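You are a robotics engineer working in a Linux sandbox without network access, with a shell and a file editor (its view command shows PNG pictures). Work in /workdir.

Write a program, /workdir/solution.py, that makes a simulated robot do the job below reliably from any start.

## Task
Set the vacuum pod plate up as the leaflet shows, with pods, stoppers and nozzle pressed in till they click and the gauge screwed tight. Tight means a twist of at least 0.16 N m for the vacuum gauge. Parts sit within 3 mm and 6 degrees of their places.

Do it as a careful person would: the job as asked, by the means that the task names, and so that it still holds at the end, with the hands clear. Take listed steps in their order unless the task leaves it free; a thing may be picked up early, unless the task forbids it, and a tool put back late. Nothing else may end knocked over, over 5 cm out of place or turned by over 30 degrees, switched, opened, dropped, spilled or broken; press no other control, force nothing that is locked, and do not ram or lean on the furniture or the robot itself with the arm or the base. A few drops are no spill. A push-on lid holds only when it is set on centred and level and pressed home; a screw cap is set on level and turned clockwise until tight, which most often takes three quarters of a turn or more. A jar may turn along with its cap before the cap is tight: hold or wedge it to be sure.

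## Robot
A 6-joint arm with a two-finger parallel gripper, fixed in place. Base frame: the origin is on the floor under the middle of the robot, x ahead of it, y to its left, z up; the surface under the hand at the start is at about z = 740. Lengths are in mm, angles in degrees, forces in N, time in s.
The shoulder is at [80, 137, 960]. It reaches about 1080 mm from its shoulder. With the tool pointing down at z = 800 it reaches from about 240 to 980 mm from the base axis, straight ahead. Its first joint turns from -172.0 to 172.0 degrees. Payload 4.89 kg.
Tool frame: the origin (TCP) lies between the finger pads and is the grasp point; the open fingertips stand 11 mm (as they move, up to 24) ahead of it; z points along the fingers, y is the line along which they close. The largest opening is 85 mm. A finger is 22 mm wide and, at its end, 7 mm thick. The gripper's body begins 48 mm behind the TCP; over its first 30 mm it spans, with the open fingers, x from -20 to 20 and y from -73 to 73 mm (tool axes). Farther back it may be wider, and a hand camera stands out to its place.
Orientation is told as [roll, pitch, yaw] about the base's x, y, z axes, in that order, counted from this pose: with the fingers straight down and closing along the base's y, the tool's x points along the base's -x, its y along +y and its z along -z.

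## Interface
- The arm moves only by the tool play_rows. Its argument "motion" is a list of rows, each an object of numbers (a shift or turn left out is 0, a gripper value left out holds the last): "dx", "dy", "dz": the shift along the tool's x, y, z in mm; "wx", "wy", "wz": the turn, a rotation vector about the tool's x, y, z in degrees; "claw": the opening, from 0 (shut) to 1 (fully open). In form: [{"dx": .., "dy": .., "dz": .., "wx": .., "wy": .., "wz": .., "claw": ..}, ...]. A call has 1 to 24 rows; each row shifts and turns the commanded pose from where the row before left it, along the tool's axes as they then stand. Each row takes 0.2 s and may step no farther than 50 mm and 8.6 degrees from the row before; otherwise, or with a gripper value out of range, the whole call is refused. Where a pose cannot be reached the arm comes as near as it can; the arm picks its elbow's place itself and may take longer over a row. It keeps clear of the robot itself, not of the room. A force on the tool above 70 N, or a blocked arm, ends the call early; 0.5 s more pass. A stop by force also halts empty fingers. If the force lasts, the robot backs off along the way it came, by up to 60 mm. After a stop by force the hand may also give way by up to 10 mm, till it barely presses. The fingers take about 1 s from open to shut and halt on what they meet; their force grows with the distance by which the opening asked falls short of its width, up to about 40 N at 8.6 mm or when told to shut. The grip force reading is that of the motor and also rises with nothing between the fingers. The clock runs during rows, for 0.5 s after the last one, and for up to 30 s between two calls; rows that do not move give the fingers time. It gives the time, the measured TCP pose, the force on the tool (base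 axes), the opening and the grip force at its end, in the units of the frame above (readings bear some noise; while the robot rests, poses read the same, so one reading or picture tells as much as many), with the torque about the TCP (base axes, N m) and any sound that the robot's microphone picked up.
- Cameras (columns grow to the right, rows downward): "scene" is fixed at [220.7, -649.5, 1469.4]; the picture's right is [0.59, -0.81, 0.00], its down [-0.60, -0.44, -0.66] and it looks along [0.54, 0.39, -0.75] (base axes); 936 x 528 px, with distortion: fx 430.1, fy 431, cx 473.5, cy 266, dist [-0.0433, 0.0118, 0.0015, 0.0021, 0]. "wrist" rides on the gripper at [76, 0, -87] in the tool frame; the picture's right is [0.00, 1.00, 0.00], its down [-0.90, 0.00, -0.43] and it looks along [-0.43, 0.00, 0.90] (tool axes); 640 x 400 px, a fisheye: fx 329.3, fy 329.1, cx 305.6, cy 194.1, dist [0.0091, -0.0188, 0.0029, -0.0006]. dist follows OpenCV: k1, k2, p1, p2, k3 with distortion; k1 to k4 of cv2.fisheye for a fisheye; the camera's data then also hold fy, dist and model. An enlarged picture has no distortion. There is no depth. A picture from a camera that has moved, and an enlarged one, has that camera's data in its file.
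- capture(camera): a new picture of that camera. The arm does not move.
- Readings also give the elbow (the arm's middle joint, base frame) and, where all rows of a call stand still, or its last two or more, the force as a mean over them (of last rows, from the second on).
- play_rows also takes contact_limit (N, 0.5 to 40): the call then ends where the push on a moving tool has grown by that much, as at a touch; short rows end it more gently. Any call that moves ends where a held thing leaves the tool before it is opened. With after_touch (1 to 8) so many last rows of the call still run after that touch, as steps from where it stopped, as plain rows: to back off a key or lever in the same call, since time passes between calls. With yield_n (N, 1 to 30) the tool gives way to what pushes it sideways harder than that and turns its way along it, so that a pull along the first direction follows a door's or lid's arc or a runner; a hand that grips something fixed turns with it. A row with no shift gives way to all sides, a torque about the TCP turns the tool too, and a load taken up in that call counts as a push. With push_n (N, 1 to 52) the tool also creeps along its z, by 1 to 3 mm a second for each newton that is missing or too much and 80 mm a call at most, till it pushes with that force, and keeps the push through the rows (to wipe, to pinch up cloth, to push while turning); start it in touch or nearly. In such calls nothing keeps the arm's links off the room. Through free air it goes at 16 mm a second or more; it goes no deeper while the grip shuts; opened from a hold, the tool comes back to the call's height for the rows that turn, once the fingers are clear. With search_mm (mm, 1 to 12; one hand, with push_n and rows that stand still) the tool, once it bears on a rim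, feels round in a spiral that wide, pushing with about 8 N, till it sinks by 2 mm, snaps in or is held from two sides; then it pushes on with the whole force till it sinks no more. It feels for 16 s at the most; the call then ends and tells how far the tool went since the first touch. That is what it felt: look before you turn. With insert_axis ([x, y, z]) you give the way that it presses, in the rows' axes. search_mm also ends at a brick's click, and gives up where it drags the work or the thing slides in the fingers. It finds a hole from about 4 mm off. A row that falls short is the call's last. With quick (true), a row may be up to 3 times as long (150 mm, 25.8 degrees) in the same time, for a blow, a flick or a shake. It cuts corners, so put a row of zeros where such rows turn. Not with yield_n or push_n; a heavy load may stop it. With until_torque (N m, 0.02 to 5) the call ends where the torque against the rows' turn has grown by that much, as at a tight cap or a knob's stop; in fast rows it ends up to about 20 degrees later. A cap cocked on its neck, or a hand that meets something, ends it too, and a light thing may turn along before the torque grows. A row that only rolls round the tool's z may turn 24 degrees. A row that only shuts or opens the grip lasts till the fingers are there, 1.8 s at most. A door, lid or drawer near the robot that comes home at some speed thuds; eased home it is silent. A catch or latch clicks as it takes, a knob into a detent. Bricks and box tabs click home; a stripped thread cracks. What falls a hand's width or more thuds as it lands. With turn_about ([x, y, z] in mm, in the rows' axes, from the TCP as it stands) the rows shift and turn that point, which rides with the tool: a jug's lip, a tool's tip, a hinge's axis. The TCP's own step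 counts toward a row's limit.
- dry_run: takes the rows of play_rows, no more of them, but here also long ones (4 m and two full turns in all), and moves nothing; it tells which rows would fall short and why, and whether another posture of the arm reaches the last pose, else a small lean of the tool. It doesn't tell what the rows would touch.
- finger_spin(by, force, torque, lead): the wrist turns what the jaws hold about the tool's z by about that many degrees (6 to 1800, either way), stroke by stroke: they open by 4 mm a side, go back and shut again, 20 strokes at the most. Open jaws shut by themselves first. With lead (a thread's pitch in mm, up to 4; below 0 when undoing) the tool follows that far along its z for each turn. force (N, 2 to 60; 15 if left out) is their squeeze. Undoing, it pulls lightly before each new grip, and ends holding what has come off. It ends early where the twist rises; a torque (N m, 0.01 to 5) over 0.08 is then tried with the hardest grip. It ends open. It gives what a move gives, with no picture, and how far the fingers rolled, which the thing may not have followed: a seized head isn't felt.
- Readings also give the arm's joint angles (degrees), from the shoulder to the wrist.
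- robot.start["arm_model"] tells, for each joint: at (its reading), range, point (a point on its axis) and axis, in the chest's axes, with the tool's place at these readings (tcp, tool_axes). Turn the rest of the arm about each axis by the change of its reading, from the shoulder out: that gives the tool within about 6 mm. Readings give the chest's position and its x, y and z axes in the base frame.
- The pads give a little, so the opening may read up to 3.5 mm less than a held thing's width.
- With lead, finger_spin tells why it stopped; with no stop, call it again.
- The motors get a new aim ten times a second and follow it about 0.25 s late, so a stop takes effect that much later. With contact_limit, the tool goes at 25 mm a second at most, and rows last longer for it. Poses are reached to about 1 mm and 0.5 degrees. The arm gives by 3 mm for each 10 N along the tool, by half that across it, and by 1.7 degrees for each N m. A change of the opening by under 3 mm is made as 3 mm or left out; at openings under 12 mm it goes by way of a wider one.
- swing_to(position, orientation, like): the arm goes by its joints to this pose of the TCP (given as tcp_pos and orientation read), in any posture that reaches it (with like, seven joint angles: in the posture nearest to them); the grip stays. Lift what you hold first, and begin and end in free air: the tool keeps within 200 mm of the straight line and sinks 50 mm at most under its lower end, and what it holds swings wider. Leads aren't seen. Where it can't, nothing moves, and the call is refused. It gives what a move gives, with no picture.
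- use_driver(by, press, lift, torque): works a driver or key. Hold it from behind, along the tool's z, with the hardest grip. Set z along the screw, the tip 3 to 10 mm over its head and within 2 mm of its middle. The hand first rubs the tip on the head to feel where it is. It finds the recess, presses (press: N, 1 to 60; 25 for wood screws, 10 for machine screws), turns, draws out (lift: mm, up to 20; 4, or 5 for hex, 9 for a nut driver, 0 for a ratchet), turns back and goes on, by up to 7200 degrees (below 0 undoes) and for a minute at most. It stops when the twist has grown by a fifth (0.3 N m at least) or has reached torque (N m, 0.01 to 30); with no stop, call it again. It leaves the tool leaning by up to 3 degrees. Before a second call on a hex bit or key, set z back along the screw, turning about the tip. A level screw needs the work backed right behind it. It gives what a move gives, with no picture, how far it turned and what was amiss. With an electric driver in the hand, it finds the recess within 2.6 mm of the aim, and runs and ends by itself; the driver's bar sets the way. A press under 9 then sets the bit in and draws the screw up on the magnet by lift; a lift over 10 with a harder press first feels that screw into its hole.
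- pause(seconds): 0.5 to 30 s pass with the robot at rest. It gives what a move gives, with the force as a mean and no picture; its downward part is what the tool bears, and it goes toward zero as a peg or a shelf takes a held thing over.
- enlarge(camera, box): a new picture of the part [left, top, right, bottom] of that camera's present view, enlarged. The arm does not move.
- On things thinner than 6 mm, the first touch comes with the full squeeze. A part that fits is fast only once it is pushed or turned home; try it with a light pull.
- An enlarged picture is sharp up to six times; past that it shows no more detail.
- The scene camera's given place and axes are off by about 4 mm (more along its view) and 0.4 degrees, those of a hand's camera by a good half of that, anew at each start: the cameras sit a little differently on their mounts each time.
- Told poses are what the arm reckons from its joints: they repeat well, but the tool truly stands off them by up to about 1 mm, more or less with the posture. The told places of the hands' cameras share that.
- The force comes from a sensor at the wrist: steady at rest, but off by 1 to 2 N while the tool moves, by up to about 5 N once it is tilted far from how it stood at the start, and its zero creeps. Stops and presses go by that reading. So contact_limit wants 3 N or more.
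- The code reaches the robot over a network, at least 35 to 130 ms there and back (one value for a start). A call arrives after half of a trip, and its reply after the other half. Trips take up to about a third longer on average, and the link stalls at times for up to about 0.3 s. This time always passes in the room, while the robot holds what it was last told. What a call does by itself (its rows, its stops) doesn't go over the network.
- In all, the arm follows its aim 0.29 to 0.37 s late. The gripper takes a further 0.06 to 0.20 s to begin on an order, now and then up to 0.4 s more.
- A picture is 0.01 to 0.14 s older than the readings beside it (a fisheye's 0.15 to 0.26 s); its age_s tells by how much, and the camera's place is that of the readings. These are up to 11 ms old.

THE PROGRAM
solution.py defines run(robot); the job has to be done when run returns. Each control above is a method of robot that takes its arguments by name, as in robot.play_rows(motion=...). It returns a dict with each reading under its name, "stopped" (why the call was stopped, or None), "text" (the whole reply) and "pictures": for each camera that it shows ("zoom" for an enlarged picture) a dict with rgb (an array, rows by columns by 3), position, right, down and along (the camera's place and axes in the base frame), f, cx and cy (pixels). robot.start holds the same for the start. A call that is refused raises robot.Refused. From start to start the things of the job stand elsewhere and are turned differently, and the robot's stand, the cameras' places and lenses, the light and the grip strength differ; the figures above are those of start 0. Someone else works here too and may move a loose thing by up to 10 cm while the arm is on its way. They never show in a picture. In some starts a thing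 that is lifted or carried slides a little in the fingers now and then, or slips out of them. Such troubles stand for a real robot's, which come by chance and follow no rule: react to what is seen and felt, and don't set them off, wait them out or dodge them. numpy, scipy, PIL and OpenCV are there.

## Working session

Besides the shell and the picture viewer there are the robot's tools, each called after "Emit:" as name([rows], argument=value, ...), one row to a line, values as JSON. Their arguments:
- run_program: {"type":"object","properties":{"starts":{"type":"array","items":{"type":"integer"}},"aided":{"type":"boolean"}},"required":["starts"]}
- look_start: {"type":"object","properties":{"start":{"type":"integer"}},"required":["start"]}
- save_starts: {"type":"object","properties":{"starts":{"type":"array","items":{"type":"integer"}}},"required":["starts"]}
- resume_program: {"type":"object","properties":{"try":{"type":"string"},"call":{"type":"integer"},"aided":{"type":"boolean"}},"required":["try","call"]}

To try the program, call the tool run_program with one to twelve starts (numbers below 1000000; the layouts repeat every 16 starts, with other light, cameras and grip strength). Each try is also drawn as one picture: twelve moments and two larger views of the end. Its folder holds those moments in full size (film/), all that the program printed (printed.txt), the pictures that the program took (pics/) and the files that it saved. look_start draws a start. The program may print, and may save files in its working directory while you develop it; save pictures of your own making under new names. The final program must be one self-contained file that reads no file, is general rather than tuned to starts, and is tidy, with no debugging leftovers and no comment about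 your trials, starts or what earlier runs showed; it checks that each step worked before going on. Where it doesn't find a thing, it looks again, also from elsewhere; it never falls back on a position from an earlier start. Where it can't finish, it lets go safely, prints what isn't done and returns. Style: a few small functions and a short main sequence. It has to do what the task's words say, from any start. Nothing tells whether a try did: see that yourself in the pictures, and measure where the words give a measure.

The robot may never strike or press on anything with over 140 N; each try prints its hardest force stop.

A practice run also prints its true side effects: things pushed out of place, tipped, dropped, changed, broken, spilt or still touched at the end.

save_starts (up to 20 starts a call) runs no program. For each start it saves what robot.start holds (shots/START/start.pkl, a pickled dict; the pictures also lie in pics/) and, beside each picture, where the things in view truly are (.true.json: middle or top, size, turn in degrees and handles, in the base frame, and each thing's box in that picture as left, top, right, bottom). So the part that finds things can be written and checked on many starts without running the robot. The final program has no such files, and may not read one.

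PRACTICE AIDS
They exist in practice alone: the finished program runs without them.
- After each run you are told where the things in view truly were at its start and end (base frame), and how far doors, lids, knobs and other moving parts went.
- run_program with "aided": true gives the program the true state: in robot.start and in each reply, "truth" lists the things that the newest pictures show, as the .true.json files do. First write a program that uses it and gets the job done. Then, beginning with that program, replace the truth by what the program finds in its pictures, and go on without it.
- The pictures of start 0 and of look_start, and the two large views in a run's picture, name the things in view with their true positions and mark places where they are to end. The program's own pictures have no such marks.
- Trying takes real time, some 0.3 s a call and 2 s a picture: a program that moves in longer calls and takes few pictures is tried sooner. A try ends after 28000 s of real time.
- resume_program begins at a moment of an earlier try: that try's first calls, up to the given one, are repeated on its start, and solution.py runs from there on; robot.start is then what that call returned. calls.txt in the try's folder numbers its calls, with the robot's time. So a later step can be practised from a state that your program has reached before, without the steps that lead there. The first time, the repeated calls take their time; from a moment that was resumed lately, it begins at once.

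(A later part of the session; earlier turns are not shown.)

View /tmp/m.png

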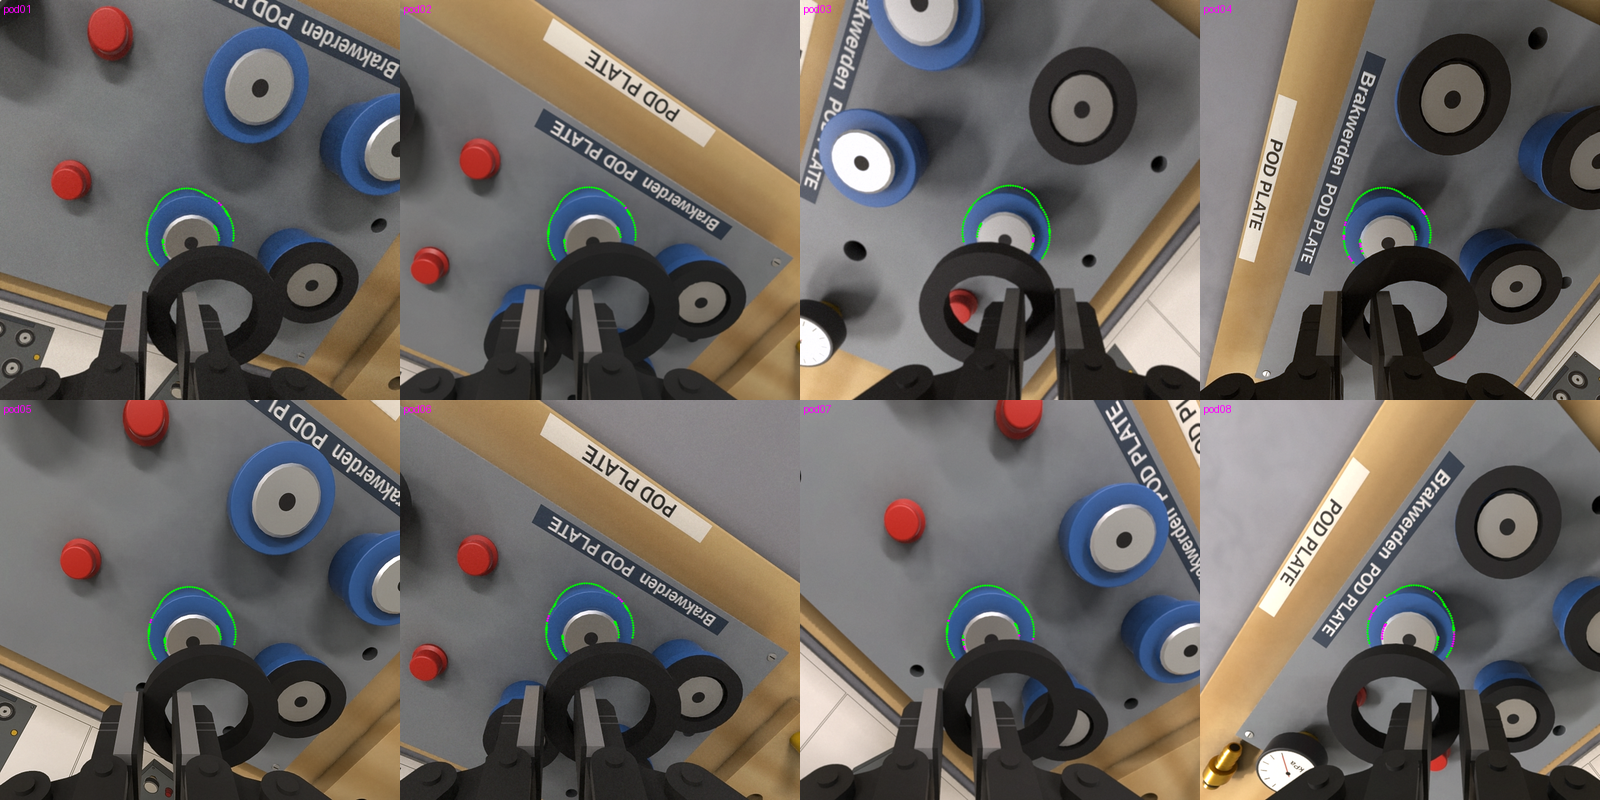

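```bash
cd /workdir/dev; wc -l p*.py; cat p7_skills.py
```

```text
  314 p1_model.py
  155 p2_vision.py
  249 p2b_parts.py
   98 p3_arm.py
  167 p4_plan.py
  175 p5_grasp.py
  141 p6_bench.py
  389 p7_skills.py
 1688 total


# ---------------------------------------------------------------- taking and setting down

def shifted(pose, shift):
    return frame(shift) @ pose


def in_hand(arm):
    """The held part in the plate's frame."""
    return Part(arm.grasp.held.kind, arm.pose @ arm.grasp.held.pose)


def pick(arm, bench, part, options):
    """Takes the part in the cheapest of the options and lifts it clear."""
    if not options:
        raise Setback(f"the fingers cannot get at the {part.kind.name}")
    costs, tools, wanted = zip(*options)
    tools, costs = np.array(tools), np.array(costs)
    for mishap in bench.mishaps:
        costs += 15 * (norm(tools[:, :3, 3] - mishap[:3, 3], axis=1) < 8) * (angle(tools[:, :3, 0], mishap[:3, 0]) < 25)
    index = travel(arm, tools @ frame(-BACK_OFF * Z), costs, bench.parts, max(grasp.opening for grasp in wanted))
    grasp = wanted[index]
    debug("pick", brief(part), "slant", round(grasp.slant), grasp.width, "cost", round(costs[index], 1), "tool", tools[index][:3, 2], "y", tools[index][:3, 1])
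    arm.set_gap(grasp.opening)
    view = arm.photograph(part.middle, 55)
    now = fit(part, [view], (3, 2, 1), (2, 3))
    debug("  check", round(now.match, 2), now.middle - part.middle, round(angle(now.axis, part.axis), 1), round(view.shows(part), 2))
    keep("pick", view, now)
    bench.mishaps.append(tools[index])
    if now.match < 0.5 or norm(now.middle - part.middle) > 4:
        raise Setback(f"the {part.kind.name} has moved")
    tool = shifted(tools[index], fit(part, [*part.views, view], (2, 1)).middle - part.middle)
    arm.slide(tool, contact_limit=7)
    short = (inv(arm.pose) @ tool)[2, 3]
    if short < 2.5:
        arm.set_gap(0)
        arm.play([STILL])
    debug("  grip", round(short, 1), arm.gap, arm.reading["grip_force"], arm.reading["contact_force"])
    if short >= 2.5 or not -4 < arm.gap - grasp.width < 3:
        let_go(arm, grasp.opening)
        raise Setback(f"the fingers did not get hold of the {part.kind.name}")
    bench.loose.remove(part)
    arm.grasp = grasp
    if part.kind is GAUGE and norm(part.middle[:2] - STUD) < 8:
        arm.spin(by=-1800, force=40, lead=-1.5)
        arm.set_gap(0)
    if not arm.slide(shifted(arm.pose, LIFT * Z), step=12, contact_limit=20):
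        raise Setback(f"the {part.kind.name} could not be lifted ({arm.reading['stopped']})")


def let_go(arm, gap):
    arm.grasp = None
    arm.set_gap(gap)
    arm.slide(arm.pose @ frame(-BACK_OFF * Z), step=14)


def sight_held(arm):
    """Finds how the part sits in the fingers by now."""
    grasp, kind = arm.grasp, arm.grasp.held.kind
    view = arm.photograph(in_hand(arm).middle, 22 + kind.length / 2 + kind.radius / 2)
    pivot, fits = frame((fingertip(arm.gap) - 6) * Z), []
    for turn, shift in ((0, 0), (0, 7), (-15, 0), (15, 0), (-15, 7), (15, 7), (-35, 3), (35, 3), (-60, 3), (60, 3)):
        guess = Part(kind, arm.pose @ frame(shift * Z) @ pivot @ turned(Y, turn) @ inv(pivot) @ grasp.held.pose)
        part = fit(guess, [view], spread=(3, 6))
        fits.append((on_edges(part, view) * (part.match > 0.45) + 0.1 * (not fits), part))    # glare spoils the colours
        if fits[0][0] > 0.92:
            break
    best = max(fits, key=lambda scored: scored[0])[1]
    now = Part(kind, inv(arm.pose) @ best.pose)
    debug("  in hand", round(best.match, 2), len(fits), "edge", round(fits[0][0] - .1, 2), round(on_edges(best, view), 2), now.middle - grasp.held.middle, turn_of(frame(turn=np.degrees(np.cross(grasp.held.axis, now.axis)))), "gap", arm.gap)
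    keep("held", view, best)
    if best.match < 0.45:
        raise Setback(f"the {kind.name} is not to be seen in the fingers")
    arm.grasp = Grasp(now, grasp.width, grasp.cost)


def set_down(arm, bench):
    """Sets the held part on the free table, as near to upright as its grasp allows."""
    sight_held(arm)
    places, costs = resting_options(arm, arm.grasp, bench.parts)
    place = places[travel(arm, shifted(places @ inv(arm.grasp.held.pose), 30 * Z), costs, bench.parts)]
    sight_held(arm)
    grasp = arm.grasp
    tool = place @ inv(grasp.held.pose)
    arm.slide(shifted(tool, 6 * Z))
    arm.slide(shifted(tool, -3 * Z), step=1.5, contact_limit=3.5)
    part = in_hand(arm)
    debug("  set down", part.middle, round(part.tilt), "dz", (arm.pose - tool)[2, 3].round(1), str(arm.reading["stopped"])[:40], arm.reading["contact_force"])
    let_go(arm, grasp.opening)
    bench.loose.append(part)
    return part


def move_aside(arm, bench, part):
    """Takes a part that is in the way to the free table; tells whether the fingers could get at it."""
    if not righting_options(arm, part, bench.besides(part)):
        return False
    part = measure(arm, bench, part)
    pick(arm, bench, part, righting_options(arm, part, bench.besides(part)))
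    set_down(arm, bench)
    return True


def make_room(arm, bench, part):
    """Moves a neighbour away that keeps the fingers from the part."""
    neighbours = [other for other in bench.loose if other is not part and other.distance(part.middle) < 90]
    neighbours.sort(key=lambda other: other.distance(part.middle))
    if not any(move_aside(arm, bench, other) for other in neighbours):
        raise Setback(f"the fingers cannot get at the {part.kind.name}")


def fetch(arm, bench, home):
    """Gets a part for that place into the hand by its top; one that lies is first stood up."""
    kind, place = home.kind, home.middle
    for part in bench.loose[:]:
        if part in bench.loose and is_sure(part) and part.kind is not kind and part.distance(home.skin).min() < 25:
            move_aside(arm, bench, part)
    if not bench.nearest(kind, place):
        survey(arm, bench, [kind])
    choice = [part for part in bench.loose if part.kind is kind]
    if not choice:
        raise Setback(f"no {kind.name} is to be found")
    part = min(choice, key=lambda part: (not is_sure(part), support_height(part.middle) < 0,
                                         norm(part.middle - place) + 3 * part.tilt))
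    for _ in range(6):
        part = measure(arm, bench, part)
        others = bench.besides(part)
        options = seating_options(arm, part, others, home) if is_upright(part) else []
        if options:
            return pick(arm, bench, part, options)
        options = righting_options(arm, part, others)
        if options:
            pick(arm, bench, part, options)
            part = set_down(arm, bench)
        else:
            make_room(arm, bench, part)
    raise Setback(f"the {kind.name} will not stand up")


# ---------------------------------------------------------------- fitting

@dataclass(frozen=True)
class Step:
    kind: Kind
    xy: tuple
    foot: float     # the height of the part's lower end when it is home,
    entry: float    # where it first meets the work,
    inside: float   # and where it has surely gone in

    def __str__(self):
        return f"{self.kind.name} at {self.xy}"

    @property
    def home(self):
        return Part(self.kind, frame((*self.xy, self.foot)))


STEPS = ([Step(GAUGE, STUD, 5, 15, 11.5)]
         + [Step(STOPPER, xy, -STEM, 0, -3.5) for xy in STOPPER_PORTS]
         + [Step(POD, xy, -STEM, 0, -3.5) for xy in POD_PORTS]
         + [Step(RING, xy, 36, 43, 41) for xy in POD_PORTS]
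         + [Step(PIN, xy, -STEM, 0, -11) for xy in PIN_HOLES]
         + [Step(NOZZLE, NOZZLE_PORT, -STEM, 0, -3.5)])
HOVER = 65


def foot_height(arm):
    return in_hand(arm).pose[2, 3]


def follow_plate(arm, bench, place):
    """Corrects the plate's frame by the holes in view, most of all by those near the place."""
    view, in_front = arm.photograph(place, 120), bench.parts + [in_hand(arm)]
    offsets, weights = [np.zeros(3)], [0.1]
    for hole, pixel in zip(*hole_pixels(view, 8)):
        if not any(view.covers(part, hole) for part in in_front):
            offsets.append(view.onto(pixel, frame()) - hole)
            weights.append(np.exp(-(norm(hole - place) / 80) ** 2))
    arm.base = shifted(arm.base, -np.average(offsets, 0, weights))
    debug("  holes", np.average(offsets, 0, weights), *[f"{o[:2].round(1)}w{w:.2f}" for o, w in zip(offsets[1:], weights[1:])])


def line_up(arm, bench, step):
    """Brings the held part over its place, upright; returns the tool's pose for it when it is home."""
    homes, costs = homing_options(arm, arm.grasp, step.home, bench.parts)
    lift = (step.entry - step.foot + HOVER) * Z
    home = homes[travel(arm, shifted(homes @ inv(arm.grasp.held.pose), lift), costs, bench.parts)]
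    follow_plate(arm, bench, np.array([*step.xy, 0]))
    sight_held(arm)
    if arm.grasp.slant > UPRIGHT:
        raise Setback(f"the {step.kind.name} has turned in the fingers")
    return home @ inv(arm.grasp.held.pose)


def lower(arm, step, tool):
    """Lowers the part into its place till it meets resistance."""
    arm.heard = ""
    if not arm.slide(shifted(tool, (step.entry - step.foot + 5) * Z), step=15, rest=1):
        raise Setback(f"the {step.kind.name} did not get to its place")
    arm.slide(shifted(tool, (step.entry - step.foot + 4) * Z), rest=1)
    arm.slide(shifted(tool, -1.5 * Z), step=2.5, contact_limit=7)
    debug("  lowered", foot_height(arm).round(1), (arm.pose - tool)[:3, 3], arm.reading["contact_force"], str(arm.reading["stopped"])[:40])


def feel_in(arm, force):
    down = arm.pose[:3, :3].T @ -Z
    before = arm.pose  # debug
    arm.play([STILL] * 3, push_n=force, search_mm=4, insert_axis=down.tolist())
    debug("  felt", foot_height(arm).round(1), (arm.pose - before)[:3, 3], arm.reading["stopped"], arm.heard)


def push_home(arm, way):
    """Pushes down over that way, harder each time, till there is a click; tells whether there was."""
    down, start = arm.pose[:3, :3].T @ -Z, arm.pose[2, 3]
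    for depth in (min(way, 3) + 8, *[3] * 8):
        if "snap" in arm.heard or start - arm.pose[2, 3] > way + 6 or arm.reading["contact_force"][2] > 36:
            break
        arm.play([as_row(frame(down * depth / 4))] * 4 + [STILL] * 2)
        debug("  push", (start - arm.pose[2, 3]).round(1), arm.reading["contact_force"], arm.heard)
    arm.play([as_row(frame(-down * max(arm.reading["contact_force"][2], 0) / STIFFNESS / 2))] * 2)
    return "snap" in arm.heard


def press_on_top(arm, step):
    """Presses a part that stands in its port with the shut fingertips."""
    top = step.foot + step.kind.length
    tool = from_axes(*arm.pose[:3, :3].T, (*step.xy, top + fingertip(0)))
    arm.slide(shifted(tool, 25 * Z), gap=0, rest=5)
    arm.slide(shifted(tool, -2 * Z), step=3, contact_limit=5)
    clicked = push_home(arm, arm.pose[2, 3] - tool[2, 3])
    arm.slide(shifted(tool, BACK_OFF * Z))
    return clicked


def screw_on(arm):
    for _ in range(4):
        arm.spin(by=720, force=30, torque=0.25, lead=1.5)
        debug("  spun", arm.reading["stopped"], arm.reading.get("fingers rolled"), foot_height(arm).round(1))
        if "torque asked" in str(arm.reading["stopped"]):
            return True
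    return False


def make_fast(arm, step):
    """Screws on or presses in the part, where it calls for that; tells whether it is fast."""
    if step.kind is GAUGE:
        return screw_on(arm)
    if step.kind in (RING, PIN) or push_home(arm, foot_height(arm) - step.foot):
        return True
    sight_held(arm)
    return False


def install(arm, bench, step):
    """Fits the held part in its place and lets go of it."""
    kind = step.kind
    for _ in range(3):
        lower(arm, step, line_up(arm, bench, step))
        if foot_height(arm) > step.inside:
            feel_in(arm, 8 if kind is RING else 12)
        fast = foot_height(arm) <= step.inside and make_fast(arm, step)
        if fast or foot_height(arm) <= step.inside:
            break
        arm.slide(shifted(arm.pose, 40 * Z))
    else:
        raise Setback(f"the {kind.name} does not go into its place")
    let_go(arm, arm.grasp.opening)
    if not fast and (kind is GAUGE or not press_on_top(arm, step)):
        bench.loose.append(step.home)
        raise Setback(f"the {kind.name} is not fast")
    bench.fitted[step] = step.home


def check(arm, bench, step):
    """Measures the part in its place; one that is not home counts as loose again."""
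    home, views = step.home, []
    for _ in range(4):
        views.append(look_at(arm, bench, home.middle, views))
        if len(views) > 1:
            part = fit(home, views[-2:])
            debug("  checked", step.kind.name, round(part.match, 2), part.middle - home.middle, round(part.tilt, 1))
            keep("check", views[-1], part)
            if part.match > 0.5 and norm(part.middle - home.middle) < 2.6 and part.tilt < 4.5:
                return
    del bench.fitted[step]
    for view in views:
        bench.observe(view)
    raise Setback(f"the {step.kind.name} does not sit right")


# ---------------------------------------------------------------- setbacks

def put_anywhere(arm, bench):
    """Lowers whatever the fingers hold onto a free spot of the table, by touch."""
    spots = free_spots(arm, bench.parts)[0]
    tools = rolled(arm.shoulder, spots + 90 * Z, np.tile(-Z, (len(spots), 1)), 0)
    travel(arm, tools, np.arange(len(tools)), bench.parts)
    arm.slide(shifted(arm.pose, -80 * Z), step=4, contact_limit=4)
    bench.loose.append(in_hand(arm))
    let_go(arm, FULL_GAP)


def pull_clear(arm, bench):
    """Lifts the hand off the work; a held part that will not come along is left where it is."""
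    if not arm.slide(shifted(arm.pose, np.clip(120 - arm.pose[2, 3], 0, 50) * Z), contact_limit=15) and is_holding(arm):
        bench.loose.append(in_hand(arm))
        let_go(arm, arm.grasp.opening)


def is_holding(arm):
    return arm.grasp and arm.play([STILL] * 5) and arm.gap > 6


def recover(arm, bench):
    """Gets back to an empty hand; a part that has left the fingers is looked for."""
    for put_away in (pull_clear, set_down, put_anywhere):
        with suppress(*TROUBLES):
            if is_holding(arm):
                debug("recover", put_away.__name__, arm.gap, arm.reading["grip_force"])
                put_away(arm, bench)
    if is_holding(arm):
        raise Setback("there is no room to set the part down")
    if arm.grasp:
        lost, arm.grasp = in_hand(arm), None
        pull_clear(arm, bench)
        survey(arm, bench, [lost.kind], lost.middle)


# ---------------------------------------------------------------- the job

def carry_out(arm, bench, step):
    """Does one step of the leaflet and checks it, trying again after setbacks."""
    for attempt in range(8):
        try:
            debug("STEP", step.kind.name, step.xy, attempt)
            recover(arm, bench)
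            dump(arm, bench)
            if attempt:
                bench.observe(look_at(arm, bench, step.home.middle, ()))
                confirm(arm, bench)
            if step not in bench.fitted:
                fetch(arm, bench, step.home)
                install(arm, bench, step)
            return check(arm, bench, step)
        except TROUBLES as trouble:
            print(f"{step}: {trouble}")
            debug("SETBACK", repr(trouble))


def is_ready(bench, step):
    """A ring needs its pod."""
    return step.kind is not RING or any(done.xy == step.xy for done in bench.fitted)


def withdraw(arm, bench):
    """Takes the empty hand well above the plate."""
    with suppress(*TROUBLES):
        recover(arm, bench)
    move_to_see(arm, np.zeros(3), 370, 10, bench.parts)


def disturbed(arm, bench):
    """The steps whose rings or pins, which sit loose, no longer seem to be in place."""
    withdraw(arm, bench)
    view = arm.photograph(np.array([-60, 0, 20]), 170)
    debug("final", [round(fit(home, [view], (2, 1), (1, 2)).match, 2) for step, home in bench.fitted.items() if step.kind in (RING, PIN)])
    return [step for step, home in bench.fitted.items()
            if step.kind in (RING, PIN) and match_in_place(home, view) < FAIR_MATCH]


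def run(robot):
    arm, bench = Arm(robot), Bench()
    try:
        find_plate(arm)
        calibrate(arm)
        survey(arm, bench, KINDS)
        debug("LOOSE", *map(brief, bench.loose))
        debug("missing", [(k.name, bench.missing(k)) for k in KINDS if bench.missing(k)])
        for step in STEPS:
            if is_ready(bench, step):
                carry_out(arm, bench, step)
        for step in disturbed(arm, bench):
            carry_out(arm, bench, step)
        withdraw(arm, bench)
    except TROUBLES as trouble:
        print(f"Stopped: {trouble}")
    undone = [str(step) for step in STEPS if step not in bench.fitted]
    print(f"Not done: {'; '.join(undone)}." if undone else "All parts are fitted and checked.")
```

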